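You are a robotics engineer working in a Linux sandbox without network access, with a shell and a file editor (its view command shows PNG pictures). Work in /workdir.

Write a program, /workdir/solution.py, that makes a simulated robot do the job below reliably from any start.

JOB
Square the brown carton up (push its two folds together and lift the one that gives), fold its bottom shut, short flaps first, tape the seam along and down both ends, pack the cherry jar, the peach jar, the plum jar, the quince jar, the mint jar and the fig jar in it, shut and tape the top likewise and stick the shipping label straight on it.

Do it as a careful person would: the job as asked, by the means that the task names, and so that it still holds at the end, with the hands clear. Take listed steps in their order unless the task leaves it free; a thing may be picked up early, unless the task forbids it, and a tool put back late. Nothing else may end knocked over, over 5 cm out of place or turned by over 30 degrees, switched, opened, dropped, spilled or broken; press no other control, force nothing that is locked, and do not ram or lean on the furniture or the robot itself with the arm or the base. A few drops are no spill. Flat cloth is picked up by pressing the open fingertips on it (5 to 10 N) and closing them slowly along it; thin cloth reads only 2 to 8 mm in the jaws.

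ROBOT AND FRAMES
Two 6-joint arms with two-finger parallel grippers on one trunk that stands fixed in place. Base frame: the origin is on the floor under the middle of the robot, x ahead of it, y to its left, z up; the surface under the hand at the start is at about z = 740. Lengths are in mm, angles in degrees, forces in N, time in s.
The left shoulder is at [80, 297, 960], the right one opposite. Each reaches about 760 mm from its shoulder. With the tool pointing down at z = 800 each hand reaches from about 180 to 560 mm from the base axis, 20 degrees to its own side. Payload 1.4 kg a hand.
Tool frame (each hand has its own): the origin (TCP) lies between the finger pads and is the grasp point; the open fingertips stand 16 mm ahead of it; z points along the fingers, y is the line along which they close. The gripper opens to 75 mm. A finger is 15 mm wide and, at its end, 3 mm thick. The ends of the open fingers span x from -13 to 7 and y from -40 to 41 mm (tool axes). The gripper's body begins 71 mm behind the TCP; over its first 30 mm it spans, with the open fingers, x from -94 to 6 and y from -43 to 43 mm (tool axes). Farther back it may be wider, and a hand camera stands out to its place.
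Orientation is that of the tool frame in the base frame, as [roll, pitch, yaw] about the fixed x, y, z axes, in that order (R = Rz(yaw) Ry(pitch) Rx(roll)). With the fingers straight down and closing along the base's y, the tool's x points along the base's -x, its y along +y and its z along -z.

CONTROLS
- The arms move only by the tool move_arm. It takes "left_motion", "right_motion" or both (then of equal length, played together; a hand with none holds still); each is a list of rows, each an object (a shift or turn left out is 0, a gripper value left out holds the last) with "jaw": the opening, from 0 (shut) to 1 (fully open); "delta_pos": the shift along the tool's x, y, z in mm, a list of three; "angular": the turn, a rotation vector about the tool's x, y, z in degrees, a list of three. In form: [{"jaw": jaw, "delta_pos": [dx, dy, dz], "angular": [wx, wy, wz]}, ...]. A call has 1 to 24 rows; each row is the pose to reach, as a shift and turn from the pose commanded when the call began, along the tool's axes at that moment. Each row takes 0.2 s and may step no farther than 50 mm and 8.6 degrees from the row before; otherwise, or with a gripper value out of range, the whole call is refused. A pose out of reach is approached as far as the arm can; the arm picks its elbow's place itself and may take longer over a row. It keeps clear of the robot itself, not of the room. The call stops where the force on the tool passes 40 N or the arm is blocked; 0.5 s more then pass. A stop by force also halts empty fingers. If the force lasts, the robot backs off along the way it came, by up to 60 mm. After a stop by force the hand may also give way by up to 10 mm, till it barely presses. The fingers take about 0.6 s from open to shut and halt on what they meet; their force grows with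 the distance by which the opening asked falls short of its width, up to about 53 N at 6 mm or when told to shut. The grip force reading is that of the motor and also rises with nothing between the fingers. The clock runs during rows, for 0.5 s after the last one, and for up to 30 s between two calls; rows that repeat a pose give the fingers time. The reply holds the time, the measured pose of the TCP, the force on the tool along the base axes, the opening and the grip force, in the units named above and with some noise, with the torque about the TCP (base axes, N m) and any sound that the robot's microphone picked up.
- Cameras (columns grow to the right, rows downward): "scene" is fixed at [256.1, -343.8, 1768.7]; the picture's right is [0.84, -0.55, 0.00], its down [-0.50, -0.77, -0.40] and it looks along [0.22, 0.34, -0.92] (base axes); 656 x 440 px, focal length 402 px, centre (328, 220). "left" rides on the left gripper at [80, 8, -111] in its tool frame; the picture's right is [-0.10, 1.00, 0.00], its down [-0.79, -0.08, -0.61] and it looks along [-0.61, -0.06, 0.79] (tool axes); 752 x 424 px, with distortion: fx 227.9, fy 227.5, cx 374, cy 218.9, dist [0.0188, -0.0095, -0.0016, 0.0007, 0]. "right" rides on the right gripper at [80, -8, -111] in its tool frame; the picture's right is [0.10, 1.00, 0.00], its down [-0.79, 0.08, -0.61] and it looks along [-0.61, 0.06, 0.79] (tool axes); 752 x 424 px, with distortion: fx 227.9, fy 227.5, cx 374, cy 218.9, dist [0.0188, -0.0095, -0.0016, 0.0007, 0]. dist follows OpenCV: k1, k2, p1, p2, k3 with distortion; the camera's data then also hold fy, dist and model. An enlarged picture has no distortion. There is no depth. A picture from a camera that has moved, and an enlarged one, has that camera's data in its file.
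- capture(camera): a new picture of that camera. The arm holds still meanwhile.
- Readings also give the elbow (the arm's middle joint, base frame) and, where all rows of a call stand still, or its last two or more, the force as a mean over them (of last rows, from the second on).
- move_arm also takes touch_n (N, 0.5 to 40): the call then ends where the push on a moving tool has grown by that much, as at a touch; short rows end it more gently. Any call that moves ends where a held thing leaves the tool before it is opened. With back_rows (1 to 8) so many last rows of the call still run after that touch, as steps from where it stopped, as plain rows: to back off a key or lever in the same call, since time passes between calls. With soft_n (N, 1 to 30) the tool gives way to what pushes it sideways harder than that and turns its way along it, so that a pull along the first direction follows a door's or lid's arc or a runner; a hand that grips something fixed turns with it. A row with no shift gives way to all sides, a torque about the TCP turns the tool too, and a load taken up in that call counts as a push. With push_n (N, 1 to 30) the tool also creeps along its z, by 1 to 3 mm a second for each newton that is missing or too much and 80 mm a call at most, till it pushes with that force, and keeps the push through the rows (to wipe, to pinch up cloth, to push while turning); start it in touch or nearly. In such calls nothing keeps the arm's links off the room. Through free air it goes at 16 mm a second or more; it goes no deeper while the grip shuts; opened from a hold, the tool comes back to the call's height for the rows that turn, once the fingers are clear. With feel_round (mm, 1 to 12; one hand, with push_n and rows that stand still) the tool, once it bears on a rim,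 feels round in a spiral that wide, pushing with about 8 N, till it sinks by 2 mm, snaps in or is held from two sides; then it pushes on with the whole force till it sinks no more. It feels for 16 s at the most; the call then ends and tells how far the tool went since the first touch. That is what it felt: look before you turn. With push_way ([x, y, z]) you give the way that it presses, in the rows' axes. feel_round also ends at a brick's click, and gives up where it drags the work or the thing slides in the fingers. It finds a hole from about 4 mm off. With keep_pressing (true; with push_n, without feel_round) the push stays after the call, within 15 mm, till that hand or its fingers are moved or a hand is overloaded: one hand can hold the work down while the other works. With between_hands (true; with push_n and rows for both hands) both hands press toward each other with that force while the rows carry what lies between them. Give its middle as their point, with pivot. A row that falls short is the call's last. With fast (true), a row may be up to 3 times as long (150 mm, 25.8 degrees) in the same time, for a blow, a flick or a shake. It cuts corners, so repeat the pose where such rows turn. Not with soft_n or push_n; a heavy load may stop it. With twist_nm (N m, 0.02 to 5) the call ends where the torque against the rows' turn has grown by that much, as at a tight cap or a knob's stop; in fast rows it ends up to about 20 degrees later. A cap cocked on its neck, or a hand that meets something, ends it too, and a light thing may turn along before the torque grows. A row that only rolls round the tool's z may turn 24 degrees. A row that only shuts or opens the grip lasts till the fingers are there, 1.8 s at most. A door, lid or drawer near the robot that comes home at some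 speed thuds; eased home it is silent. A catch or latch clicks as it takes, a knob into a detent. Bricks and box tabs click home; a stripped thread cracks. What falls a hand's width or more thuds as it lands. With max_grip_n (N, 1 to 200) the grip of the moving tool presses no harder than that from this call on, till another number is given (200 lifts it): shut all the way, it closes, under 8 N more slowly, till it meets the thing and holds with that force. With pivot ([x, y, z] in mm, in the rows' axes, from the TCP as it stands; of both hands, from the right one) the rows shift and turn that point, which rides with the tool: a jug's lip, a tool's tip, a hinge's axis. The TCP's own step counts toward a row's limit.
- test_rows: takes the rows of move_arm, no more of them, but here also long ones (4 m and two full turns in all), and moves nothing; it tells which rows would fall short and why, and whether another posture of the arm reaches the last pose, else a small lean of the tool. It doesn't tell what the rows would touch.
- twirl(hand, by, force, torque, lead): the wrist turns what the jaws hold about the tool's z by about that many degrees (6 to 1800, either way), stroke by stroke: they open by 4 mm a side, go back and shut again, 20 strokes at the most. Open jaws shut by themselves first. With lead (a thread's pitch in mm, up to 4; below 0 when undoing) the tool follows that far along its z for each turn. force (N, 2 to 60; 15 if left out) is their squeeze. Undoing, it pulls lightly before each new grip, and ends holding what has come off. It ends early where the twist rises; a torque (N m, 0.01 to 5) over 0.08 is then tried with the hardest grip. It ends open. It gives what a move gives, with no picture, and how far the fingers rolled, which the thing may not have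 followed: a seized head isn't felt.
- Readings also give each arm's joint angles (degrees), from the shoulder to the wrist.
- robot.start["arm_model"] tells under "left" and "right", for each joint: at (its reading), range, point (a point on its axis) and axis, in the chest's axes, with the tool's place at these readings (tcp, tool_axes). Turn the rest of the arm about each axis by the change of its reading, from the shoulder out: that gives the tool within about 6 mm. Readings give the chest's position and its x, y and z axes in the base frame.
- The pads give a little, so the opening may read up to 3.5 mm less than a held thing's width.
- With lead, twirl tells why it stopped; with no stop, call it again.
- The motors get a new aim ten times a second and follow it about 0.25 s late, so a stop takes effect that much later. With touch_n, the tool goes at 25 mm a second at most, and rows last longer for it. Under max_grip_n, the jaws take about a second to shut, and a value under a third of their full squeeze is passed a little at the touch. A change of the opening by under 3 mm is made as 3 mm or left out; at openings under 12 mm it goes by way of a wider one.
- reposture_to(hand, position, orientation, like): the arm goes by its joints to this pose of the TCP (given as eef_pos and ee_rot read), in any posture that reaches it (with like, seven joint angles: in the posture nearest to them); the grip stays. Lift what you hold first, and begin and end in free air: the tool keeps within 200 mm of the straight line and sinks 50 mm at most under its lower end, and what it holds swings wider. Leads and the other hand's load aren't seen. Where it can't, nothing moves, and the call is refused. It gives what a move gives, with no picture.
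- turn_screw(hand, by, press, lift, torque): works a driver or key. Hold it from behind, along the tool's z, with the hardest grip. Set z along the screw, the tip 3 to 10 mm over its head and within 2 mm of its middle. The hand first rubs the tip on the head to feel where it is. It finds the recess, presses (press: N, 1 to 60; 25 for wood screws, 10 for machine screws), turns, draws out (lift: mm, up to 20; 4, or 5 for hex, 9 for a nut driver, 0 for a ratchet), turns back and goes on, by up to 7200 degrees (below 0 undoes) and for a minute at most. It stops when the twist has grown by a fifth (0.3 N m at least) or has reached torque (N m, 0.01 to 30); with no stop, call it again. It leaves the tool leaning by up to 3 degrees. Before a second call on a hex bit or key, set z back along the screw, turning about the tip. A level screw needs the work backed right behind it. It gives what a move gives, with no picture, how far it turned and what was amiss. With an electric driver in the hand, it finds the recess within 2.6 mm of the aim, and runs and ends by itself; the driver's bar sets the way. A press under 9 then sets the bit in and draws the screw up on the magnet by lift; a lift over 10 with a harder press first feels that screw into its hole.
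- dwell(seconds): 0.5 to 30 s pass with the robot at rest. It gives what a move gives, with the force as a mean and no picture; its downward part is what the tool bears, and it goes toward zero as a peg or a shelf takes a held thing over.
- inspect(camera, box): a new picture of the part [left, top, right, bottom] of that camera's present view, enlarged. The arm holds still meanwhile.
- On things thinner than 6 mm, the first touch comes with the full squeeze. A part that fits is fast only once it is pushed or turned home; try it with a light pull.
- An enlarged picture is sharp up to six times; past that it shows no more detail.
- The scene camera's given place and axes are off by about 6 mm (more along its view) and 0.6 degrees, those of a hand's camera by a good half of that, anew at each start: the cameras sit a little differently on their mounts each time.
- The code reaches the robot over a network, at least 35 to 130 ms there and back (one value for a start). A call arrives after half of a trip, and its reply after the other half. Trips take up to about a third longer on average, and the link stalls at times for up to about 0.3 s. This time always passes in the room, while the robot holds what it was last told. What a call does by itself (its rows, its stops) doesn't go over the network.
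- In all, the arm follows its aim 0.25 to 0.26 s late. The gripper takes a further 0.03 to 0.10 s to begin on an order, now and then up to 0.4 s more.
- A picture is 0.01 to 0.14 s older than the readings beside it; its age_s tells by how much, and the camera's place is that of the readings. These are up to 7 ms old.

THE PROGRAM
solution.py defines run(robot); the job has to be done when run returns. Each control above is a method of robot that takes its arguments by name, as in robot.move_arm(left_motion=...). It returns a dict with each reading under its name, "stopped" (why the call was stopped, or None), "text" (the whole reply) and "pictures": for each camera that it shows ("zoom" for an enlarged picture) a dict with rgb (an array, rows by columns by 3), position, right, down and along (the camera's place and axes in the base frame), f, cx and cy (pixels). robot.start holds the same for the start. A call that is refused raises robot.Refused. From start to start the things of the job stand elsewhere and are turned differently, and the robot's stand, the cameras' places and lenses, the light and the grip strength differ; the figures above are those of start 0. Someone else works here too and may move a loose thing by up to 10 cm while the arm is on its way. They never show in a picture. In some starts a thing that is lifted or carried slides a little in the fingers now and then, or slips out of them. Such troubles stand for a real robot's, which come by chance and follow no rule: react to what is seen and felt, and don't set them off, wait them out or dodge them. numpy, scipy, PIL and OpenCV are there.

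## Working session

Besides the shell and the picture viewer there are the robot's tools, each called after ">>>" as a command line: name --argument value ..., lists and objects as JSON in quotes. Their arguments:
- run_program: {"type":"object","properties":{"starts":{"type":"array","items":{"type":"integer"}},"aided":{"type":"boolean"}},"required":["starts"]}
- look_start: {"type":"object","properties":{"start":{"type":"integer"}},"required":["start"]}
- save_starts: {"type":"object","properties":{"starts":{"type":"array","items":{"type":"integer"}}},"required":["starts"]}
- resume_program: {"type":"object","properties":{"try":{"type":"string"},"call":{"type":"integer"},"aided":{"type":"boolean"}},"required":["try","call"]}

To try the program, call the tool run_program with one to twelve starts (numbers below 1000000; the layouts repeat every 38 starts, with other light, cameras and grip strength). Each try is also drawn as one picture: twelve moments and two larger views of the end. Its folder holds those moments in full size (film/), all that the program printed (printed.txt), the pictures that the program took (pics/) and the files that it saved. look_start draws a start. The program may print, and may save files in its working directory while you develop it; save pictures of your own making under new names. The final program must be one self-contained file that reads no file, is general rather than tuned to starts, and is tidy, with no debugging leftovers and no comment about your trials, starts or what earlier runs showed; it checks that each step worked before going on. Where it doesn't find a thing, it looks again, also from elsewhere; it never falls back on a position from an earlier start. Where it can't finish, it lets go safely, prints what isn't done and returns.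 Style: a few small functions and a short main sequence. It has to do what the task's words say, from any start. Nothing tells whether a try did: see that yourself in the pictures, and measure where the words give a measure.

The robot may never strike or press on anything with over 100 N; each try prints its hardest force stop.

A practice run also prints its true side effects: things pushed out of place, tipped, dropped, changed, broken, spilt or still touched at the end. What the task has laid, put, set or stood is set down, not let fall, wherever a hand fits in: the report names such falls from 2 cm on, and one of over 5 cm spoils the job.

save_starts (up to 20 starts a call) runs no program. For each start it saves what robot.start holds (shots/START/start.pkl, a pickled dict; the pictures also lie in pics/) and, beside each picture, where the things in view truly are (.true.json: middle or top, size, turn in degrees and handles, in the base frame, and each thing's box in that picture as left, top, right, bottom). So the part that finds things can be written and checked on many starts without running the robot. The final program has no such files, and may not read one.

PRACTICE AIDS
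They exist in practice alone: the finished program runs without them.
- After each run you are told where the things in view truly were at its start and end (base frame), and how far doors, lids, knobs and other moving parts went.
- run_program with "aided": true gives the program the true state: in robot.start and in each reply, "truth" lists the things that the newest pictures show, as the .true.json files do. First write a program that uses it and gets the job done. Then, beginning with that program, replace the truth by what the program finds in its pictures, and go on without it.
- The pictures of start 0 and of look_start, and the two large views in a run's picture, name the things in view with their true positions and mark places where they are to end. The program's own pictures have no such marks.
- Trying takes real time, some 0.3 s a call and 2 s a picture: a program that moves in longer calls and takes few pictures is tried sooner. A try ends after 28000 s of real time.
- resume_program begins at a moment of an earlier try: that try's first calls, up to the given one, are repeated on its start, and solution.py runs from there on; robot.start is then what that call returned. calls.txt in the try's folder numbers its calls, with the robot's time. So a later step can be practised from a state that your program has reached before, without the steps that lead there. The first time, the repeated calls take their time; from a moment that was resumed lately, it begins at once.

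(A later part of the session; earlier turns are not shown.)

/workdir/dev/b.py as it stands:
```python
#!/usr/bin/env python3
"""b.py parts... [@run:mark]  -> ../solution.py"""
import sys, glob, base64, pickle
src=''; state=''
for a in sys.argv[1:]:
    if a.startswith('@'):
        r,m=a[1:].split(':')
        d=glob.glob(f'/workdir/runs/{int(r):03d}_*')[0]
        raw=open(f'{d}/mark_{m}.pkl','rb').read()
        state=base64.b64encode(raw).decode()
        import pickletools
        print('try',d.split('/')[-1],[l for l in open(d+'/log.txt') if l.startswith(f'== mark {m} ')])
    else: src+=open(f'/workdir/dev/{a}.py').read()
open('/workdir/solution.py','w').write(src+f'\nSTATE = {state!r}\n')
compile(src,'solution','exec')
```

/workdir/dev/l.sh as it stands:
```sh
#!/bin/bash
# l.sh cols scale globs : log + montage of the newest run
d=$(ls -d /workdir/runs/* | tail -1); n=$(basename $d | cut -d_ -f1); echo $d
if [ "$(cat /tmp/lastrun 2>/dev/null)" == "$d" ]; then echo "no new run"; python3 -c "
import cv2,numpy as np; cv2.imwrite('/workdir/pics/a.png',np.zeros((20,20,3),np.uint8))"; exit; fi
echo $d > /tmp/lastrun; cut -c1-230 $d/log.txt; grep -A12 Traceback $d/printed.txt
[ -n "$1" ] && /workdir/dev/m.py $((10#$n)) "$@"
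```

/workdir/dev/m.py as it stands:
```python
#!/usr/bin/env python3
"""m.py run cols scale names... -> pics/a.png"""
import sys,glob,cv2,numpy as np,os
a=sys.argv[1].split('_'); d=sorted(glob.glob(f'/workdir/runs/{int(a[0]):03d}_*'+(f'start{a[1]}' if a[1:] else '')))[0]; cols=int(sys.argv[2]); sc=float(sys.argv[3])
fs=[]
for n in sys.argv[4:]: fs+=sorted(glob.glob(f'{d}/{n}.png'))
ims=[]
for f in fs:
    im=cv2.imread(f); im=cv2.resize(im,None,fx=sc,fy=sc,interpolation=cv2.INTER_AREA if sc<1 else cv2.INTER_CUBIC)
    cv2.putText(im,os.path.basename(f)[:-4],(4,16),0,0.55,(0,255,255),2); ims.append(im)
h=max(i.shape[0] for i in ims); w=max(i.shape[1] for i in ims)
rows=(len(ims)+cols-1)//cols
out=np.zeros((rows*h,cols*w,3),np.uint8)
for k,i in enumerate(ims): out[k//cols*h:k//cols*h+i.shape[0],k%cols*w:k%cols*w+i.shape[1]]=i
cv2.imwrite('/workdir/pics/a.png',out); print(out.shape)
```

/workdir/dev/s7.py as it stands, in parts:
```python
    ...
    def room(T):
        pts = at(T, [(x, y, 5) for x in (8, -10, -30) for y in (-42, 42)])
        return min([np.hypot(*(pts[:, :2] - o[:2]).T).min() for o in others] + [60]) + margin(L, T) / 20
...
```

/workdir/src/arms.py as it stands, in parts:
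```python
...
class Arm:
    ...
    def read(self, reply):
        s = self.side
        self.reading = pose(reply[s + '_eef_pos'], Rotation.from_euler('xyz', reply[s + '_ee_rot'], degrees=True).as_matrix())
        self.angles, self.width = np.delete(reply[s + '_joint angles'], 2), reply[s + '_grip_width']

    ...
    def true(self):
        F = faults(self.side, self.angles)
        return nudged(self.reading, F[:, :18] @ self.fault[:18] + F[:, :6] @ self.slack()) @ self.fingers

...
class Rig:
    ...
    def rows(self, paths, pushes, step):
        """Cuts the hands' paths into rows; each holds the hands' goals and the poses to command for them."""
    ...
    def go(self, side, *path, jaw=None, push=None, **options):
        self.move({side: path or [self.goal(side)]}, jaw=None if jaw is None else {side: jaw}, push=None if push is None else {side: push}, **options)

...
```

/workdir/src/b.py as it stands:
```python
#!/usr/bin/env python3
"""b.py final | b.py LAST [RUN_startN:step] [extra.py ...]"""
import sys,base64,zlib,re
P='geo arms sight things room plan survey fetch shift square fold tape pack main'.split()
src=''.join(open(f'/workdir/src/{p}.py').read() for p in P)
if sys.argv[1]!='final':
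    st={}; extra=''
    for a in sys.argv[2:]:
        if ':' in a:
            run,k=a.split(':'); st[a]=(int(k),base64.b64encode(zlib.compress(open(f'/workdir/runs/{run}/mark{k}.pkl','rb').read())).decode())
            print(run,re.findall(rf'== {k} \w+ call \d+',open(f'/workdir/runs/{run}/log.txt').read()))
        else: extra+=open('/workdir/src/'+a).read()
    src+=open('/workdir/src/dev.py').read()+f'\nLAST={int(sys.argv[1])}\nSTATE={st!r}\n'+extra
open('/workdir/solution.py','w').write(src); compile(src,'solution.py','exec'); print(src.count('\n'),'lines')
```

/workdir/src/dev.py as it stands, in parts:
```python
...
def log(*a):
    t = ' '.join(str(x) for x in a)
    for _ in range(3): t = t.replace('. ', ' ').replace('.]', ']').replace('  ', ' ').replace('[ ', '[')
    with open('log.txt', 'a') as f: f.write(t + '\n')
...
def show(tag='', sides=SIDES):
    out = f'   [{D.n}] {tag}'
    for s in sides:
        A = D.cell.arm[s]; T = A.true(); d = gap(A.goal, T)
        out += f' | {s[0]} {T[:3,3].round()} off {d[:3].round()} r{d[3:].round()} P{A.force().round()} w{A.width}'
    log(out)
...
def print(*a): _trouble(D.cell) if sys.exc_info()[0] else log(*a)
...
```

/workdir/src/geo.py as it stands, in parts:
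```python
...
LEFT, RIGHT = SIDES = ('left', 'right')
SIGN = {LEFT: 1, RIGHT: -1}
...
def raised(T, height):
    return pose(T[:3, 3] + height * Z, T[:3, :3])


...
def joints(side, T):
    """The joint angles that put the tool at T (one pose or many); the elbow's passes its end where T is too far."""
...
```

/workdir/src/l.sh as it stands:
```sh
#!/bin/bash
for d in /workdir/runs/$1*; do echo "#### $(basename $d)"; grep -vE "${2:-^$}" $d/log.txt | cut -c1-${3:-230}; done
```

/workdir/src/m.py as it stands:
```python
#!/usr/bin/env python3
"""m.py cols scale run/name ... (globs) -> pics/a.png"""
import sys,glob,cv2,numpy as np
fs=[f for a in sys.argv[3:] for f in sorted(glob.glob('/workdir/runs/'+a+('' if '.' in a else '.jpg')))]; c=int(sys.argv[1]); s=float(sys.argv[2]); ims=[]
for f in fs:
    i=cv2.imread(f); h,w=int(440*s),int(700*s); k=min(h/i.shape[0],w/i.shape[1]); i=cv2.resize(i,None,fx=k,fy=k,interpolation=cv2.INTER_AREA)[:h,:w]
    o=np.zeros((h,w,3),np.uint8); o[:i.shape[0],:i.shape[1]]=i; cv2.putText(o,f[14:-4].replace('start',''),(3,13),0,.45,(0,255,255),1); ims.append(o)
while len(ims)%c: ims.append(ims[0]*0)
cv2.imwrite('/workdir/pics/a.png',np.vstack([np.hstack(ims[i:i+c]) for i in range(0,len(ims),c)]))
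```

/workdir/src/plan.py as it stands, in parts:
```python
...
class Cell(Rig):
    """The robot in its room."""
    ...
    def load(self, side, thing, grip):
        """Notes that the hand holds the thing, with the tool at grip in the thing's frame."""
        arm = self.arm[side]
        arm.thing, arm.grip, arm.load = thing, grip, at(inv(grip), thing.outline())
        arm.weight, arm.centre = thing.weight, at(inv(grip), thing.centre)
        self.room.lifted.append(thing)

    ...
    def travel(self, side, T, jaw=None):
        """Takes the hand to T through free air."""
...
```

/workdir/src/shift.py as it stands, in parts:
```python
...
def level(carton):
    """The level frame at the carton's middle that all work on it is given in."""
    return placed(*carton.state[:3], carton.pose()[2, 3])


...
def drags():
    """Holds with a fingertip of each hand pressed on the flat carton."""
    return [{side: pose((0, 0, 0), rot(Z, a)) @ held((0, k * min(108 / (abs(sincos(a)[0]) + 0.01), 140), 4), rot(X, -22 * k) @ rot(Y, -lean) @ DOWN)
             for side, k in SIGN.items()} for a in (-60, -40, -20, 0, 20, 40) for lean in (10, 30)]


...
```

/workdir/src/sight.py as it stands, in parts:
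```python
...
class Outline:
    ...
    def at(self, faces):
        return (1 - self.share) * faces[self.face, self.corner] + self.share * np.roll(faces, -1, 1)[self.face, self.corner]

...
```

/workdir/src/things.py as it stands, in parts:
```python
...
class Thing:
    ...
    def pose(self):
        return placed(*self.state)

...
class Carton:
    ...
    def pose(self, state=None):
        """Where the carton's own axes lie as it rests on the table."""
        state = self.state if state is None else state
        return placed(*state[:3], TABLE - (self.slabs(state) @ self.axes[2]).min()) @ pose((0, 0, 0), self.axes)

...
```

```bash
cd /workdir/src; ./l.sh 060 '^ *(bbf|btf|fbf|bw)' 260
```

```text
#### 060_start0
== 0 survey call 0 t 0
 c [470 -0 -10] b [702 -47 4] g [553 -296 3] l [535 -453 -0] edge 242 [[449.0, 269.0], [309.0, 325.0], [531.0, 349.0], [346.0, 228.0], [631.0, 277.0], [633.0, 93.0]]
== 1 clear_jars call 47 t 93
 put jar l [633 93 0] -> [375 515 -7] w 48.9
 put jar l [637 279 0] -> [405 440 -37] w 48.7
 put jar l [533 354 0] -> [300 485 77] w 48.9
 put jar l [349 231 0] -> [435 365 -51] w 48.9
 put jar l [450 270 0] -> [330 410 26] w 48.9
 put jar l [312 326 0] -> [300 335 94] w 48.9
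 put jar l [301 342 94] -> [300 335 -26] w 48.9
 put jar l [296 336 -26] -> [300 335 -146] w 48.9
 put jar l [297 340 -146] -> [300 335 229] w 48.5
 put jar l [297 339 229] -> [360 590 266] w 48.7
== 2 park_gun call 137 t 286
 put tape gun r [550 -296 4] -> [365 -600 40] w 21.8
== 3 square_up call 147 t 309
 shift ['left', 'right'] to [510 0] 7 ease 18
 [152] STOP stopped in row 4 (right hand): the force on the tool passed its limit at 46 N (the readings are from after the stop); the commanded pose is now the measured one []
TROUBLE 1 stopped in row 4 (right hand): the force on the tool passed its limit at 46 N (the reading move:305 < _m:1817 < drag:1168 < bring:1244 < hook_flap:1313 < square_up:1375
 [154] | l [531 127 774] off [1 1 2] r[-0 -0 0] P[0 -1 -2] w0.0 | r [384 -128 766] off [1 0 1] r[0 -0 0] P[1 0 -2] w0.0
 [155] tr1 est [470 -0 -10 178 0 0 0 0] bbf:0 bw:178 ftf:0 lbf:0 ltf:0 lw:2 rbf:0
 truth {'cherry': [361.0, 595.0, 770.0], 'peach': [297.0, 493.0, 770.0], 'plum': [371.0, 515.0, 770.0], 'quince': [327.0, 415.0, 770.0], 'mint': [432.0, 369.0, 770.0], 'fig': [396.0, 445.0, 770.0], 'label': [539.0, -456.0, 815.0]}
 shift ['left', 'right'] to [510 0] 7 ease 18
 [168] STOP stopped in row 4 (right hand): the force on the tool passed its limit at 44 N (the readings are from after the stop); the commanded pose is now the measured one []
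TROUBLE 2 stopped in row 4 (right hand): the force on the tool passed its limit at 44 N (the reading move:305 < _m:1817 < drag:1168 < bring:1244 < hook_flap:1313 < square_up:1375
 [170] | l [532 128 773] off [1 0 1] r[-0 -0 -0] P[0 -1 -2] w0.0 | r [386 -129 766] off [0 -0 1] r[0 -0 0] P[1 1 -2] w0.0
 [171] tr2 est [471 -0 -10 178 0 0 0 0] bbf:0 bw:178 ftf:0 lbf:0 ltf:0 lw:2 rbf:0
 truth {'cherry': [361.0, 595.0, 770.0], 'peach': [297.0, 493.0, 770.0], 'plum': [371.0, 515.0, 770.0], 'quince': [327.0, 415.0, 770.0], 'mint': [432.0, 369.0, 770.0], 'fig': [396.0, 445.0, 770.0], 'label': [539.0, -456.0, 815.0]}
 shift ['left', 'right'] to [510 0] 7 ease 18
 [184] STOP stopped in row 4 (right hand): the force on the tool passed its limit at 45 N (the readings are from after the stop); the commanded pose is now the measured one []
TROUBLE 3 stopped in row 4 (right hand): the force on the tool passed its limit at 45 N (the reading move:305 < _m:1817 < drag:1168 < bring:1244 < hook_flap:1313 < square_up:1375
 [186] | l [530 130 773] off [1 1 2] r[-0 -0 0] P[0 -1 -2] w0.0 | r [388 -129 766] off [1 0 1] r[0 -0 0] P[1 0 -2] w0.0
 [187] tr3 est [472 0 -9 178 0 0 0 0] bbf:0 bw:178 ftf:0 lbf:0 ltf:0 lw:2 rbf:0
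 truth {'cherry': [361.0, 595.0, 770.0], 'peach': [297.0, 493.0, 770.0], 'plum': [371.0, 515.0, 770.0], 'quince': [327.0, 415.0, 770.0], 'mint': [432.0, 369.0, 770.0], 'fig': [396.0, 445.0, 770.0], 'label': [539.0, -456.0, 815.0]}
 shift ['left', 'right'] to [510 0] 7 ease 18
 [200] STOP stopped in row 4 (right hand): the force on the tool passed its limit at 44 N (the readings are from after the stop); the commanded pose is now the measured one []
TROUBLE 4 stopped in row 4 (right hand): the force on the tool passed its limit at 44 N (the reading move:305 < _m:1817 < drag:1168 < bring:1244 < hook_flap:1313 < square_up:1375
 [202] | l [531 127 774] off [1 2 2] r[-0 -0 0] P[0 -1 -1] w0.0 | r [389 -130 766] off [0 0 2] r[0 -0 0] P[2 1 -5] w0.0
 [203] tr4 est [473 -1 -9 178 0 0 0 0] bbf:0 bw:178 ftf:0 lbf:0 ltf:0 lw:2 rbf:0
 truth {'cherry': [361.0, 595.0, 770.0], 'peach': [297.0, 493.0, 770.0], 'plum': [371.0, 515.0, 770.0], 'quince': [327.0, 415.0, 770.0], 'mint': [432.0, 369.0, 770.0], 'fig': [396.0, 445.0, 770.0], 'label': [539.0, -456.0, 815.0]}
FAILED Trouble('square_up') attempt:1702
 [203] | l [531 127 774] off [1 2 2] r[-0 -0 0] P[0 -1 -1] w0.0 | r [389 -130 766] off [0 0 2] r[0 -0 0] P[2 1 -5] w0.0
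 [204] fail est [473 -1 -9 178 0 0 0 0] bbf:0 bw:178 ftf:0 lbf:0 ltf:0 lw:2 rbf:0
#### 060_start16
== 0 survey call 0 t 0
 c [440 -58 -5] b [767 -104 -1] g [587 -333 6] l [732 -506 -17] edge 328 [[453.0, 181.0], [498.0, 298.0], [546.0, 178.0], [604.0, 293.0], [680.0, 201.0], [696.0, 33.0]]
== 1 clear_jars call 47 t 93
 put jar l [607 297 0] -> [375 515 -26] w 48.5
 put jar l [543 179 0] -> [405 440 67] w 48.5
 put jar l [687 199 0] -> [375 365 51] w 47.7
 put jar l [455 180 0] -> [465 380 44] w 48.7
 put jar l [498 299 0] -> [375 515 36] w 48.7
 [89] STOP stopped in row 14 (left hand): the force on the tool passed its limit at 47 N (the readings are from after the stop); the commanded pose is now the measured one []
TROUBLE 1 stopped in row 14 (left hand): the force on the tool passed its limit at 47 N (the reading move:305 < _m:1817 < go:310 < travel:873 < put:1043 < store_jar:1076 < clear_jars:1089
 [90] | l [371 518 855] off [1 -1 2] r[-0 0 -0] P[-0 0 -4] w48.7 | r [278 -231 1081] off [3 3 3] r[1 -1 1] P[0 0 1] w0.0
 [91] tr1 est [440 -58 -5 178 0 0 0 0] bbf:0 btf:0 bw:178 fbf:0 rtf:-0
 truth {'cherry': [381.0, 519.0, 832.0], 'peach': [416.0, 449.0, 770.0], 'plum': [716.0, 39.0, 770.0], 'quince': [385.0, 521.0, 771.0], 'mint': [385.0, 364.0, 770.0], 'fig': [480.0, 380.0, 770.0], 'label': [751.0, -509.0, 815.0]}
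 put jar l [498 299 0] -> [375 515 36] w 48.7
 [96] STOP stopped in row 4 (left hand): the force on the tool passed its limit at 60 N (the readings are from after the stop); the commanded pose is now the measured one []
TROUBLE 2 stopped in row 4 (left hand): the force on the tool passed its limit at 60 N (the readings move:305 < _m:1817 < go:310 < travel:873 < put:1043 < store_jar:1076 < recover:1686
 [97] | l [375 513 854] off [-0 2 1] r[0 -0 0] P[-0 -0 -3] w48.7 | r [257 -255 1118] off [-1 -0 -2] r[0 1 0] P[-0 0 1] w0.0
 [98] tr2 est [440 -58 -5 178 0 0 0 0] bbf:0 bw:178
 truth {'cherry': [386.0, 512.0, 832.0], 'peach': [416.0, 449.0, 770.0], 'plum': [716.0, 39.0, 770.0], 'quince': [385.0, 522.0, 771.0], 'mint': [385.0, 364.0, 770.0], 'fig': [480.0, 380.0, 770.0], 'label': [751.0, -509.0, 815.0]}
 put jar l [498 299 0] -> [375 515 36] w 48.7
 [103] STOP stopped in row 4 (left hand): the force on the tool passed its limit at 57 N (the readings are from after the stop); the commanded pose is now the measured one []
TROUBLE 3 stopped in row 4 (left hand): the force on the tool passed its limit at 57 N (the readings move:305 < _m:1817 < go:310 < travel:873 < put:1043 < store_jar:1076 < recover:1686
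 [104] | l [370 516 854] off [1 -0 1] r[0 -0 0] P[-0 0 -2] w48.7 | r [257 -257 1117] off [0 -3 -2] r[0 1 -1] P[0 2 -1] w0.0
 [105] tr3 est [440 -58 -5 178 0 0 0 0] bbf:0 bw:178
 truth {'cherry': [381.0, 516.0, 832.0], 'peach': [416.0, 449.0, 770.0], 'plum': [716.0, 39.0, 770.0], 'quince': [385.0, 521.0, 771.0], 'mint': [385.0, 364.0, 770.0], 'fig': [480.0, 380.0, 770.0], 'label': [751.0, -509.0, 815.0]}
 put jar l [498 299 0] -> [375 515 36] w 48.7
 [110] STOP stopped in row 4 (left hand): the force on the tool passed its limit at 40 N (the readings are from after the stop); the commanded pose is now the measured one []
TROUBLE 4 stopped in row 4 (left hand): the force on the tool passed its limit at 40 N (the readings move:305 < _m:1817 < go:310 < travel:873 < put:1043 < store_jar:1076 < recover:1686
 [111] | l [373 513 854] off [-0 0 0] r[0 0 -0] P[-0 -0 -3] w48.7 | r [259 -260 1115] off [2 -3 -1] r[-0 1 -0] P[-1 2 -0] w0.0
 [112] tr4 est [440 -58 -5 178 0 0 0 0] bbf:0 bw:178
 truth {'cherry': [384.0, 513.0, 832.0], 'peach': [416.0, 449.0, 770.0], 'plum': [716.0, 39.0, 770.0], 'quince': [385.0, 522.0, 771.0], 'mint': [385.0, 364.0, 770.0], 'fig': [480.0, 380.0, 770.0], 'label': [751.0, -509.0, 815.0]}
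FAILED Trouble('clear_jars') attempt:1702
 [112] | l [373 513 854] off [-0 0 0] r[0 0 -0] P[-0 -0 -3] w48.7 | r [259 -260 1115] off [2 -3 -1] r[-0 1 -0] P[-1 2 -0] w0.0
 [113] fail est [440 -58 -5 178 0 0 0 0] bbf:0 bw:178
#### 060_start20
== 0 survey call 0 t 0
 c [326 15 -2] b [572 -35 -0] g [367 -237 4] l [379 -470 -19] edge 150 [[253.0, 260.0], [480.0, 266.0], [272.0, 354.0], [506.0, 441.0], [574.0, 236.0], [514.0, 43.0]]
== 1 clear_jars call 47 t 94
TROUBLE 1 the jar does not keep still take:1036 < clear_jars:1088
 [57] | l [480 156 978] off [2 -4 -2] r[-1 -0 -0] P[-0 -0 3] w68.1 | r [277 -231 1082] off [2 3 5] r[0 -1 1] P[1 1 -2] w0.0
 [58] tr1 est [326 15 -2 178 0 0 0 0] btf:0 ftf:0 lbf:0 ltf:0 lw:2
 truth {'cherry': [275.0, 354.0, 770.0], 'peach': [254.0, 262.0, 770.0], 'plum': [521.0, 45.0, 770.0], 'quince': [483.0, 268.0, 770.0], 'mint': [578.0, 239.0, 770.0], 'fig': [507.0, 446.0, 770.0], 'label': [386.0, -473.0, 815.0], 'gun': [339.0, -247.0, 769.0]}
TROUBLE 2 the jar is not in the fingers take:1032 < clear_jars:1088
 [74] | l [542 111 791] off [2 -3 0] r[-0 -1 0] P[1 0 -2] w0.0 | r [276 -234 1078] off [1 -0 -0] r[-0 -1 -1] P[-1 -1 2] w0.0
 [75] tr2 est [324 17 -1 178 0 0 0 0] btf:0 bw:178 fbf:0 ftf:0 lbf:0 ltf:0 lw:2
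 truth {'cherry': [275.0, 354.0, 770.0], 'peach': [254.0, 262.0, 770.0], 'plum': [521.0, 45.0, 770.0], 'quince': [483.0, 268.0, 770.0], 'mint': [578.0, 239.0, 770.0], 'fig': [507.0, 446.0, 770.0], 'label': [386.0, -473.0, 815.0]}
TROUBLE 3 the jar does not keep still take:1036 < clear_jars:1088
 [91] | l [547 127 858] off [-5 2 -3] r[0 1 1] P[2 0 1] w68.1 | r [276 -233 1077] off [1 1 -1] r[-0 -0 -1] P[-1 -2 3] w0.0
 [92] tr3 est [326 16 -2 178 0 0 0 0] btf:0 bw:178 ftf:0 ltf:0 lw:2
 truth {'cherry': [275.0, 354.0, 770.0], 'peach': [254.0, 262.0, 770.0], 'plum': [521.0, 45.0, 770.0], 'quince': [483.0, 268.0, 770.0], 'mint': [578.0, 239.0, 770.0], 'fig': [507.0, 446.0, 770.0], 'label': [386.0, -473.0, 815.0], 'gun': [339.0, -247.0, 769.0]}
TROUBLE 4 the jar is not in the fingers take:1032 < clear_jars:1088
 [106] | l [546 150 790] off [0 0 -1] r[0 -0 1] P[1 0 -2] w0.0 | r [276 -236 1079] off [1 -2 1] r[-0 -1 -1] P[1 0 -1] w0.0
 [107] tr4 est [326 15 -2 178 0 0 0 0] btf:0 bw:178 ftf:0 lbf:0 ltf:0 lw:2
 truth {'cherry': [275.0, 354.0, 770.0], 'peach': [254.0, 262.0, 770.0], 'plum': [521.0, 45.0, 770.0], 'quince': [483.0, 268.0, 770.0], 'mint': [578.0, 239.0, 770.0], 'fig': [507.0, 446.0, 770.0], 'label': [386.0, -473.0, 815.0]}
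FAILED Trouble('clear_jars') attempt:1702
 [107] | l [546 150 790] off [0 0 -1] r[0 -0 1] P[1 0 -2] w0.0 | r [276 -236 1079] off [1 -2 1] r[-0 -1 -1] P[1 0 -1] w0.0
 [108] fail est [326 15 -2 178 0 0 0 0] btf:0 bw:178 ftf:0 lbf:0 ltf:0 lw:2
#### 060_start26
== 0 survey call 0 t 0
 c [486 131 85] b [681 122 -3] g [508 -240 4] l [400 -395 -12] edge 204 [[456.0, 280.0], [508.0, 386.0], [400.0, 493.0], [227.0, 377.0], [556.0, 299.0], [291.0, 462.0]]
== 1 clear_jars call 47 t 94
 put jar l [560 301 0] -> [345 560 119] w 48.8
 put jar l [510 391 0] -> [375 410 99] w 49.0
 put jar l [458 282 0] -> [450 380 15] w 48.6
== 2 park_gun call 75 t 163
 put tape gun r [508 -239 5] -> [470 -570 30] w 21.8
== 3 square_up call 85 t 186
 shift ['left', 'right'] to [435 80] 30 ease 18
 [90] STOP stopped in row 4 (left hand): the force on the tool passed its limit at 47 N (the readings are from after the stop); the commanded pose is now the measured one []
TROUBLE 1 stopped in row 4 (left hand): the force on the tool passed its limit at 47 N (the readings move:305 < _m:1817 < drag:1168 < bring:1244 < hook_flap:1313 < square_up:1375
 [92] | l [418 238 770] off [0 -1 1] r[-0 0 -0] P[1 -0 -1] w0.0 | r [529 9 768] off [0 0 0] r[0 0 0] P[0 0 -0] w0.0
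 [93] tr1 est [486 131 85 178 0 0 0 0] bbf:1 bw:178 fbf:0 ftf:-0 ltf:0 lw:2 rbf:-0
 truth {'cherry': [219.0, 383.0, 770.0], 'peach': [448.0, 378.0, 770.0], 'plum': [372.0, 409.0, 770.0], 'quince': [395.0, 496.0, 770.0], 'mint': [281.0, 467.0, 770.0], 'fig': [337.0, 567.0, 770.0], 'label': [389.0, -399.0, 815.0]}
 shift ['left', 'right'] to [435 80] 30 ease 18
 [106] STOP stopped in row 4 (left hand): the force on the tool passed its limit at 53 N (the readings are from after the stop); the commanded pose is now the measured one []
TROUBLE 2 stopped in row 4 (left hand): the force on the tool passed its limit at 53 N (the readings move:305 < _m:1817 < drag:1168 < bring:1244 < hook_flap:1313 < square_up:1375
 [108] | l [423 247 770] off [0 0 1] r[-0 -0 -0] P[2 -1 -3] w0.0 | r [533 7 768] off [1 -1 1] r[0 0 -0] P[0 0 -0] w0.0
 [109] tr2 est [489 130 85 178 0 0 0 0] bbf:1 bw:178 fbf:0 ftf:-0 ltf:0 lw:2 rbf:-0
 truth {'cherry': [219.0, 383.0, 770.0], 'peach': [448.0, 378.0, 770.0], 'plum': [372.0, 409.0, 770.0], 'quince': [395.0, 496.0, 770.0], 'mint': [281.0, 467.0, 770.0], 'fig': [337.0, 567.0, 770.0], 'label': [389.0, -399.0, 815.0]}
 shift ['left', 'right'] to [435 80] 30 ease 18
 [122] STOP stopped in row 4 (left hand): the force on the tool passed its limit at 46 N (the readings are from after the stop); the commanded pose is now the measured one []
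TROUBLE 3 stopped in row 4 (left hand): the force on the tool passed its limit at 46 N (the readings move:305 < _m:1817 < drag:1168 < bring:1244 < hook_flap:1313 < square_up:1375
 [124] | l [424 246 769] off [0 -1 1] r[-0 -0 -0] P[1 -0 -3] w0.0 | r [534 10 769] off [0 0 1] r[0 -0 -0] P[0 0 -1] w0.0
 [125] tr3 est [492 131 85 178 0 0 0 0] bbf:0 bw:178 fbf:0 ftf:-0 ltf:0 lw:2 rbf:-0
 truth {'cherry': [219.0, 383.0, 770.0], 'peach': [448.0, 378.0, 770.0], 'plum': [372.0, 409.0, 770.0], 'quince': [395.0, 496.0, 770.0], 'mint': [281.0, 467.0, 770.0], 'fig': [337.0, 567.0, 770.0], 'label': [389.0, -399.0, 815.0]}
 shift ['left', 'right'] to [435 80] 30 ease 18
 [138] STOP stopped in row 4 (left hand): the force on the tool passed its limit at 51 N (the readings are from after the stop); the commanded pose is now the measured one []
TROUBLE 4 stopped in row 4 (left hand): the force on the tool passed its limit at 51 N (the readings move:305 < _m:1817 < drag:1168 < bring:1244 < hook_flap:1313 < square_up:1375
 [140] | l [423 248 770] off [0 1 1] r[-0 -0 0] P[2 -1 -4] w0.0 | r [536 9 769] off [0 0 1] r[0 0 -0] P[0 0 -1] w0.0
 [141] tr4 est [492 132 85 178 0 0 0 0] bbf:1 bw:178 fbf:0 ftf:-0 ltf:0 lw:2 rbf:-0
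 truth {'cherry': [219.0, 383.0, 770.0], 'peach': [448.0, 378.0, 770.0], 'plum': [372.0, 409.0, 770.0], 'quince': [395.0, 496.0, 770.0], 'mint': [281.0, 467.0, 770.0], 'fig': [337.0, 567.0, 770.0], 'label': [389.0, -399.0, 815.0]}
FAILED Trouble('square_up') attempt:1702
 [141] | l [423 248 770] off [0 1 1] r[-0 -0 0] P[2 -1 -4] w0.0 | r [536 9 769] off [0 0 1] r[0 0 -0] P[0 0 -1] w0.0
 [142] fail est [492 132 85 178 0 0 0 0] bbf:1 bw:178 fbf:0 ftf:-0 ltf:0 lw:2 rbf:-0
#### 060_start32
== 0 survey call 0 t 0
 c [381 -53 2] b [719 -113 1] g [557 -341 3] l [547 -509 -3] edge 286 [[355.0, 331.0], [457.0, 324.0], [410.0, 233.0], [502.0, 413.0], [602.0, 270.0], [652.0, -117.0]]
== 1 clear_jars call 47 t 96
TROUBLE 1 the jar is not in the fingers take:1032 < clear_jars:1088
 [51] | l [601 266 792] off [2 -1 1] r[0 -1 1] P[2 0 -3] w0.0 | r [277 -231 1081] off [3 3 3] r[0 -1 1] P[0 1 0] w0.0
 [52] tr1 est [381 -53 2 178 0 0 0 0] bbf:0 bw:178 ftf:0 lbf:0 ltf:0 lw:2
 truth {'cherry': [669.0, 213.0, 770.0], 'peach': [366.0, 334.0, 770.0], 'plum': [424.0, 235.0, 770.0], 'quince': [470.0, 327.0, 770.0], 'mint': [669.0, -120.0, 770.0], 'fig': [515.0, 418.0, 770.0], 'label': [560.0, -513.0, 815.0]}
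 put jar l [653 211 0] -> [390 515 117] w 48.5
 put jar l [411 233 0] -> [360 440 67] w 49.0
 put jar l [505 417 0] -> [435 410 18] w 49.0
 put jar l [458 325 0] -> [465 335 -57] w 48.5
 put jar l [353 332 0] -> [360 350 -43] w 49.0
 put jar l [464 332 -57] -> [465 335 -88] w 49.0
 put jar l [467 338 -88] -> [465 335 -134] w 48.7
 put jar l [466 328 -134] -> [465 335 165] w 48.5
 put jar l [470 336 165] -> [465 335 119] w 49.0
 put jar l [470 340 119] -> [465 335 90] w 48.5
 put jar l [468 338 90] -> [465 335 44] w 48.7
 put jar l [465 331 44] -> [465 335 58] w 48.7
 put jar l [471 322 58] -> [465 335 -16] w 48.5
 put jar l [465 337 -16] -> [465 335 -32] w 48.7
 [190] STOP stopped in row 5 (left hand): the held thing left the tool; the commanded pose is now the measured one []
TROUBLE 2 stopped in row 5 (left hand): the held thing left the tool; the commanded pose is now the move:305 < _m:1817 < go:310 < travel:873 < put:1043 < store_jar:1076 < clear_jars:1089
 [191] | l [470 340 816] off [1 0 1] r[-0 -0 -0] P[-0 -0 -2] w0.0 | r [278 -237 1078] off [3 -3 0] r[-0 -1 -1] P[-0 0 1] w0.0
 [192] tr2 est [384 -53 2 178 0 0 0 0] bbf:0 bw:178 ftf:0 lbf:0 ltf:0 lw:2 rw:2
 truth {'cherry': [410.0, 523.0, 770.0], 'peach': [376.0, 355.0, 770.0], 'plum': [377.0, 442.0, 770.0], 'quince': [469.0, 344.0, 770.0], 'mint': [669.0, -120.0, 770.0], 'fig': [448.0, 412.0, 770.0], 'label': [560.0, -513.0, 815.0]}
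 put jar l [455 343 -31] -> [465 335 -19] w 48.7
 put jar l [470 336 -19] -> [465 335 -80] w 49.0
 put jar l [466 332 -80] -> [465 335 -141] w 48.5
 put jar l [465 337 -141] -> [465 335 173] w 49.0
 put jar l [471 341 173] -> [465 335 114] w 48.5
 put jar l [470 341 114] -> [465 335 54] w 48.7
 put jar l [470 340 54] -> [465 335 10] w 49.0
 put jar l [471 342 10] -> [465 335 -20] w 48.5
 put jar l [468 342 -20] -> [465 335 -79] w 48.7
 put jar l [467 340 -79] -> [465 335 -124] w 48.7
 put jar l [472 340 -124] -> [465 335 176] w 48.7
 put jar l [471 339 176] -> [465 335 146] w 48.5
 put jar l [465 338 146] -> [465 335 131] w 48.7
 put jar l [473 339 131] -> [465 335 130] w 48.7
TROUBLE 3 the jars are still in the way clear_jars:1090
 [328] | l [467 337 865] off [-0 2 -0] r[1 -0 1] P[-1 -0 5] w67.7 | r [278 -237 1078] off [4 -3 0] r[0 -1 -1] P[-0 0 1] w0.0
 [329] tr3 est [383 -52 2 178 0 0 0 0] bbf:0 bw:178 ftf:0 lbf:0 ltf:0 lw:2 rw:2
 truth {'cherry': [410.0, 523.0, 770.0], 'peach': [376.0, 355.0, 770.0], 'plum': [377.0, 442.0, 770.0], 'quince': [481.0, 337.0, 770.0], 'mint': [669.0, -120.0, 770.0], 'fig': [448.0, 412.0, 770.0], 'label': [560.0, -513.0, 815.0]}
 put jar l [469 335 130] -> [465 335 99] w 48.7
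 put jar l [469 340 99] -> [465 335 84] w 48.7
 put jar l [468 339 84] -> [465 335 40] w 48.5
 put jar l [463 332 40] -> [465 335 -21] w 48.7
 put jar l [472 339 -21] -> [465 335 -66] w 48.7
 [379] STOP stopped in row 4 (left hand): the held thing left the tool; the commanded pose is now the measured one []
TROUBLE 4 stopped in row 4 (left hand): the held thing left the tool; the commanded pose is now the move:305 < _m:1817 < go:310 < travel:873 < put:1043 < store_jar:1076 < clear_jars:1089
 [380] | l [467 344 897] off [0 0 0] r[0 0 0] P[0 0 -2] w0.0 | r [275 -237 1078] off [1 -3 -0] r[-0 -1 -1] P[-0 0 1] w0.0
 [381] tr4 est [382 -53 2 178 0 0 0 0] bbf:0 bw:178 ftf:0 lbf:0 ltf:0 lw:2 rw:2
 truth {'cherry': [410.0, 523.0, 770.0], 'peach': [376.0, 355.0, 770.0], 'plum': [377.0, 442.0, 770.0], 'quince': [481.0, 344.0, 770.0], 'mint': [669.0, -120.0, 770.0], 'fig': [448.0, 412.0, 770.0], 'label': [560.0, -513.0, 815.0]}
FAILED Trouble('clear_jars') attempt:1702
 [381] | l [467 344 897] off [0 0 0] r[0 0 0] P[0 0 -2] w0.0 | r [275 -237 1078] off [1 -3 -0] r[-0 -1 -1] P[-0 0 1] w0.0
 [382] fail est [382 -53 2 178 0 0 0 0] bbf:0 bw:178 ftf:0 lbf:0 ltf:0 lw:2 rw:2
#### 060_start9
== 0 survey call 0 t 0
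 c [513 44 3] b [743 15 -1] g [580 -234 6] l [547 -398 -7] edge 295 [[331.0, 248.0], [350.0, 396.0], [433.0, 300.0], [522.0, 521.0], [590.0, 510.0], [690.0, 195.0]]
== 1 clear_jars call 47 t 94
TROUBLE 1 the jar is not in the fingers take:1032 < clear_jars:1088
 [57] | l [685 162 792] off [7 -0 2] r[1 -2 -1] P[-0 -0 -1] w0.0 | r [277 -232 1081] off [2 2 3] r[1 -1 1] P[1 1 -0] w0.0
 [58] tr1 est [513 44 3 178 0 0 0 0] btf:0 bw:178 fbf:0 ftf:0 lbf:0 ltf:0 lw:2
 truth {'cherry': [434.0, 298.0, 770.0], 'peach': [330.0, 244.0, 770.0], 'plum': [525.0, 525.0, 770.0], 'quince': [710.0, 193.0, 770.0], 'fig': [594.0, 511.0, 770.0], 'label': [552.0, -402.0, 815.0]}
TROUBLE 2 the jar is not in the fingers take:1032 < clear_jars:1088
 [72] | l [682 165 792] off [7 -0 2] r[1 -2 2] P[-1 -0 -0] w0.0 | r [277 -235 1079] off [2 -1 1] r[0 -0 -0] P[1 -0 -1] w0.0
 [73] tr2 est [513 46 3 178 0 0 0 0] btf:0 bw:178 ftf:0 lbf:0 ltf:0 lw:2
 truth {'cherry': [434.0, 298.0, 770.0], 'peach': [330.0, 244.0, 770.0], 'plum': [525.0, 525.0, 770.0], 'quince': [728.0, 193.0, 770.0], 'mint': [350.0, 395.0, 770.0], 'fig': [594.0, 511.0, 770.0], 'label': [552.0, -402.0, 815.0]}
TROUBLE 3 the jar is not in the fingers take:1032 < clear_jars:1088
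 [85] | l [682 166 789] off [1 1 -1] r[-0 -0 1] P[1 -0 -1] w0.0 | r [274 -236 1079] off [-1 -2 1] r[-0 -0 -1] P[2 1 -3] w0.0
 [86] tr3 est [514 46 3 178 0 0 0 0] btf:0 bw:178 ftf:0 lbf:0 ltf:0 lw:2
 truth {'cherry': [434.0, 298.0, 770.0], 'peach': [330.0, 244.0, 770.0], 'plum': [525.0, 525.0, 770.0], 'quince': [728.0, 193.0, 770.0], 'mint': [350.0, 395.0, 770.0], 'fig': [594.0, 511.0, 770.0], 'label': [552.0, -402.0, 815.0]}
TROUBLE 4 the jar is not in the fingers take:1032 < clear_jars:1088
 [100] | l [682 174 792] off [4 3 2] r[-0 -1 1] P[2 -0 -3] w0.0 | r [273 -236 1078] off [-2 -2 0] r[-0 -0 -1] P[2 1 -2] w0.0
 [101] tr4 est [513 45 3 178 0 0 0 0] btf:0 bw:178 ftf:0 lbf:0 ltf:0 lw:2
 truth {'cherry': [434.0, 298.0, 770.0], 'peach': [330.0, 244.0, 770.0], 'plum': [525.0, 525.0, 770.0], 'quince': [728.0, 193.0, 770.0], 'mint': [350.0, 395.0, 770.0], 'fig': [594.0, 511.0, 770.0], 'label': [552.0, -402.0, 815.0]}
FAILED Trouble('clear_jars') attempt:1702
 [101] | l [682 174 792] off [4 3 2] r[-0 -1 1] P[2 -0 -3] w0.0 | r [273 -236 1078] off [-2 -2 0] r[-0 -0 -1] P[2 1 -2] w0.0
 [102] fail est [513 45 3 178 0 0 0 0] btf:0 bw:178 ftf:0 lbf:0 ltf:0 lw:2
```

```bash
cd /workdir/src; cat > x3.py <<'E'

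def square_up(cell):
    F = level(cell.room.carton)
    for side, T in ((LEFT, drags()[2][LEFT]), (RIGHT, drags()[2][RIGHT])):
        T = pose((0, -40 * SIGN[side], 0)) @ T
        cell.travel(side, raised(F @ T, 30), jaw=0)
        for h in (14, 10, 7, 4, 2, 0, -2, -4):
            cell.go(side, raised(F @ T, h), step=4, hold=1); show(f'h{h} F{D.now[side + "_force"]} tip {at(cell.arm[side].true(), (0,0,16))}', [side])
        cell.go(side, raised(F @ T, 30))
    for side in SIDES: log(cell.arm[side].fault)
E
./b.py 3 060_start0:3 x3.py; ./m.py 2 1 '060_start20/v1_[23]' '060_start9/v1_[23]'
```

```text
060_start0 ['== 3 square_up call 147']
1823 lines
```

>>> resume_program --try "060_start0" --call 147 --aided true

```text
start 0: the program ran to its end; ended at 319 s after 5 calls; force stops 1, the hardest at 47 N; side effects: post carton left is still touched; picture: runs/061_start0/film.png
truly, at the start (base frame, mm): cherry jar middle [309.0, 326.0, 770.0], turned 97.0 degrees; brown carton inside top [446.0, 82.0, 818.0], turned -100.0 degrees; peach jar middle [533.0, 352.0, 770.0], turned -122.0 degrees; plum jar middle [638.0, 96.0, 770.0], turned 178.0 degrees; quince jar middle [450.0, 271.0, 770.0], turned -102.0 degrees; mint jar middle [346.0, 230.0, 770.0], turned -161.0 degrees; fig jar middle [637.0, 280.0, 770.0], turned -55.0 degrees; shipping label middle [539.0, -456.0, 815.0], turned -91.0 degrees; brown carton back bottom flap middle [376.0, -58.0, 751.0], turned to 0.0 degrees (shut 90.0, open 0.0); brown carton front bottom flap middle [402.0, 90.0, 742.0], turned to 0.0 degrees (shut 90.0, open 0.0); brown carton back wall middle [458.0, -72.0, 751.0], turned to 178.0 degrees (shut 90.0, open 0.0); brown carton left bottom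 flap middle [412.0, 124.0, 748.0], turned to 0.0 degrees (shut 90.0, open 0.0); brown carton left wall middle [491.0, 110.0, 748.0], turned to 2.0 degrees (shut 90.0, open 0.0); brown carton back top flap middle [541.0, -87.0, 751.0], turned to 0.0 degrees (shut 90.0, open 0.0); brown carton front top flap middle [567.0, 60.0, 742.0], turned to 0.0 degrees (shut 90.0, open 0.0); brown carton left top flap middle [570.0, 96.0, 748.0], turned to 0.0 degrees (shut 90.0, open 0.0)
truly, at the end (base frame, mm): cherry jar middle [361.0, 595.0, 770.0], turned 7.0 degrees; brown carton inside top [442.0, 80.0, 818.0], turned -99.0 degrees; peach jar middle [297.0, 493.0, 770.0], turned -43.0 degrees; plum jar middle [371.0, 515.0, 770.0], turned 170.0 degrees; quince jar middle [327.0, 415.0, 770.0], turned -75.0 degrees; mint jar middle [432.0, 369.0, 770.0], turned 148.0 degrees; fig jar middle [396.0, 445.0, 770.0], turned -92.0 degrees; shipping label middle [539.0, -456.0, 815.0], turned -91.0 degrees; brown carton left wall middle [487.0, 108.0, 748.0], turned to 2.0 degrees (shut 90.0, open 0.0); brown carton left top flap middle [566.0, 95.0, 748.0], turned to 0.0 degrees (shut 90.0, open 0.0); brown carton left bottom flap middle [408.0, 121.0, 748.0], turned to 0.0 degrees (shut 90.0, open 0.0); brown carton front top flap middle [564.0, 60.0, 742.0], turned to 0.1 degrees (shut 90.0, open 0.0); brown carton front bottom flap middle [398.0, 87.0, 742.0], turned to 0.1 degrees (shut 90.0, open 0.0); brown carton back wall middle [457.0, -75.0, 751.0], turned to 178.0 degrees (shut 90.0, open 0.0); brown carton back top flap middle [539.0, -88.0, 751.0], turned to 0.0 degrees (shut 90.0, open 0.0); brown carton back bottom flap middle [374.0, -61.0, 751.0], turned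 to 0.0 degrees (shut 90.0, open 0.0)
truly, parts that move: brown carton back bottom flap turns from 90 (shut) to 0 (open) degrees: 0 at the start, 0 to 0 on the way, 0 at the end; brown carton front bottom flap turns from 90 (shut) to 0 (open) degrees: 0 at the start, 0 to 0.1 on the way, 0.1 at the end; brown carton back wall turns from 90 (shut) to 0 (open) degrees: 178 at the start, 178 to 178 on the way, 178 at the end; brown carton left bottom flap turns from 90 (shut) to 0 (open) degrees: 0 at the start, 0 to 0 on the way, 0 at the end; brown carton left wall turns from 90 (shut) to 0 (open) degrees: 2 at the start, 2 to 2 on the way, 2 at the end; brown carton back top flap turns from 90 (shut) to 0 (open) degrees: 0 at the start, 0 to 0 on the way, 0 at the end; brown carton front top flap turns from 90 (shut) to 0 (open) degrees: 0 at the start, 0 to 0.1 on the way, 0.1 at the end; brown carton left top flap turns from 90 (shut) to 0 (open) degrees: 0 at the start, 0 to 0 on the way, 0 at the end
```

View /workdir/pics/a.png

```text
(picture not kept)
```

```bash
cd /workdir/src; ./l.sh 061
```

```text
#### 061_start0
== 3 square_up call 147 t 0
 [149] STOP stopped in row 13 (left hand): the force on the tool passed its limit at 47 N (the readings are from after the stop); the commanded pose is now the measured one []
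TROUBLE 1 stopped in row 13 (left hand): the force on the tool passed its limit at 47 N (the reading move:305 < go:310 < travel:873 < square_up:1819
 [150] | l [488 96 769] off [0 0 2] r[0 -0 0] P[-1 -1 -2] w0.0 | r [269 -228 1077] off [-6 6 -1] r[2 1 1] P[-1 -1 1] w0.0
 [151] tr1 est [470 -0 -10 178 0 0 0 0] bbf:0 btf:0 bw:178 fbf:0 ftf:0 lbf:0 ltf:0 lw:2
FAILED AttributeError("'types.SimpleNamespace' object has no attribute 'views'") dump_views:1760 < _trouble:1792 < print:1794 < attempt:1701
 [151] | l [488 96 769] off [0 0 2] r[0 -0 0] P[-1 -1 -2] w0.0 | r [269 -228 1077] off [-6 6 -1] r[2 1 1] P[-1 -1 1] w0.0
 [152] fail est [470 -0 -10 178 0 0 0 0] bbf:0 btf:0 bw:178 fbf:0 ftf:0 lbf:0 ltf:0 lw:2
```

```bash
cd /workdir/src; cat > o.py <<'E'
"""offline: from o import *; cell = state('060_start0', 3)"""
import pickle, io, glob, json, time, types
_P='geo arms sight things room plan survey fetch shift square fold tape pack main'.split()
exec(compile(''.join(open(f'/workdir/src/{p}.py').read() for p in _P),'sol','exec'))
np.set_printoptions(precision=1, suppress=True, linewidth=220)
class _U(pickle.Unpickler):
    def persistent_load(self, n): return globals()[n]
def state(run,k):
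    st,scene,n=_U(open(f'/workdir/runs/{run}/mark{k}.pkl','rb')).load(); c=Cell.__new__(Cell); c.__dict__.update(st); return c
E
cat > t.py <<'E'
from o import *
c=state('060_start0',3); F=level(c.room.carton); T=pose((0,-40,0))@drags()[2][LEFT]
print(F[:3,3], (F@T)[:3,3])
def go(side,*path,**k):
    for g,o in c.rows({side:list(path)},{side:0*Z},45): print(g[side][:3,3],o[side][:3,3],joints(side,o[side]))
c.go=go; c.travel(LEFT,raised(F@T,30),jaw=0); print(c.arm[LEFT].fault, c.arm[LEFT].weight)
E
python3 t.py
```

```text
[470.2  -0.3 746.1] [573.2  56.2 764.7]
[369.  574.3 877.7] [359.4 575.9 870.4] [-46.5  42.2  72.   66.5  89.1  34.5]
[369.  574.3 877.7] [362.4 566.6 876.8] [-45.2  40.8  72.8  66.6  88.7  31.4]
[375.4 558.1 891.4] [368.7 550.9 890.2] [-42.9  38.1  74.2  66.8  87.9  27.8]
[380.6 541.6 904.7] [373.9 534.9 903.2] [-40.7  35.4  75.6  67.1  87.1  24.2]
[384.8 525.1 917.6] [378.  518.7 915.8] [-38.4  32.6  77.   67.3  86.3  20.7]
[387.8 508.4 929.9] [381.1 502.4 927.8] [-36.1  29.9  78.4  67.5  85.5  17.1]
[389.8 491.7 941.8] [383.2 486.2 939.4] [-33.9  27.2  79.7  67.7  84.7  13.5]
[390.7 475.2 953.2] [384.2 470.  950.5] [-31.6  24.4  81.1  68.   84.    9.9]
[390.7 458.8 964.1] [384.3 454.  961.1] [-29.3  21.7  82.5  68.2  83.2   6.4]
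[389.7 442.6 974.5] [383.6 438.1 971.3] [-27.1  19.   83.8  68.4  82.4   2.8]
[387.8 426.6 984.4] [381.9 422.5 980.9] [-24.8  16.3  85.2  68.6  81.6  -0.8]
[385.1 411.  993.8] [379.4 407.2 990. ] [-22.5  13.5  86.6  68.9  80.8  -4.3]
[ 381.5  395.8 1002.6] [376.1 392.3 998.6] [-20.3  10.8  87.9  69.1  80.   -7.9]
[ 377.2  380.9 1011. ] [ 372.1  377.7 1006.8] [-18.    8.1  89.3  69.3  79.2 -11.5]
[ 397.6  373.6 1011.1] [ 394.4  370.8 1005.6] [-15.9  13.7  82.9  71.3  78.5 -12.7]
[ 417.5  364.8 1009.3] [ 414.3  361.9 1004. ] [-13.9  18.6  76.9  73.2  77.8 -13.8]
[ 436.4  354.4 1005.7] [ 433.4  351.5 1000.7] [-11.8  23.6  70.8  75.2  77.1 -15. ]
[ 454.3  342.6 1000.4] [451.3 339.6 995.5] [ -9.7  28.6  64.7  77.1  76.4 -16.2]
[470.8 329.5 993.3] [467.8 326.3 988.7] [ -7.7  33.5  58.6  79.1  75.7 -17.4]
[485.7 315.  984.7] [482.8 311.8 980.3] [ -5.6  38.6  52.5  81.1  75.  -18.5]
[498.8 299.5 974.5] [496.  296.2 970.3] [ -3.5  43.6  46.3  83.1  74.3 -19.7]
[510.  282.9 962.9] [507.1 279.5 959. ] [ -1.5  48.7  39.9  85.2  73.6 -20.9]
[519.  265.5 950. ] [516.2 262.1 946.3] [  0.6  54.   33.3  87.5  72.9 -22.1]
[525.7 247.4 936. ] [533.5 243.5 931.7] [  2.7  59.5  26.1  87.5  72.1 -23.2]
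[530.  229.  920.9] [550.5 223.5 901.6] [  4.7  67.7  17.   87.5  71.4 -24.4]
[531.8 210.3 905. ] [544.8 204.9 882.3] [  6.8  70.1  17.   87.5  70.7 -25.6]
[530.9 191.7 888.3] [538.2 186.6 865.5] [  8.9  72.2  17.   87.5  70.  -26.7]
[527.5 173.4 871.1] [530.9 168.6 851.4] [ 11.   73.9  17.   87.5  69.3 -27.9]
[521.4 155.5 853.5] [527.5 149.9 851.9] [ 13.   69.7  25.3  82.4  68.6 -29. ]
[512.7 138.5 835.7] [518.1 132.7 833.6] [ 15.1  68.1  32.9  77.3  67.9 -30.2]
[501.5 122.4 817.7] [506.3 116.5 815.3] [ 17.2  66.9  39.6  72.7  67.2 -31.4]
[487.7 107.5 799.9] [491.9 101.6 797.1] [ 19.3  65.8  45.9  68.3  66.5 -32.5]
[516.2  90.4 798.2] [482.4 101.5 776.6] [ 19.7  73.2  37.   75.1  66.4 -32.7]
[516.2  90.4 798.2] [472.9 101.5 756. ] [ 20.   86.1  17.   87.5  66.3 -32.8]
[544.7  73.3 796.5] [455.3 105.1 724.6] [ 20.3  87.7  22.2  84.9  66.2 -33.1]
[544.7  73.3 796.5] [437.7 108.8 693.2] [ 20.7  94.7  17.   87.5  66.  -33.3]
[573.2  56.2 794.7] [414.9 115.2 663.4] [ 20.9  96.4  22.6  84.7  65.9 -33.5]
[573.2  56.2 794.7] [392.1 121.6 633.5] [ 21.2 103.7  17.   87.5  65.8 -33.8]
[-0.2 -0.5 -1.5  0.4 -1.   4.9  0.1  0.1  0.7  0.5  1.8  1.9 -0.5 -0.1 -0.  -1.2 -2.6 -0.1 -1.1  0.9 11.3 -0.2 -0.1 -0.1] 0.0
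```

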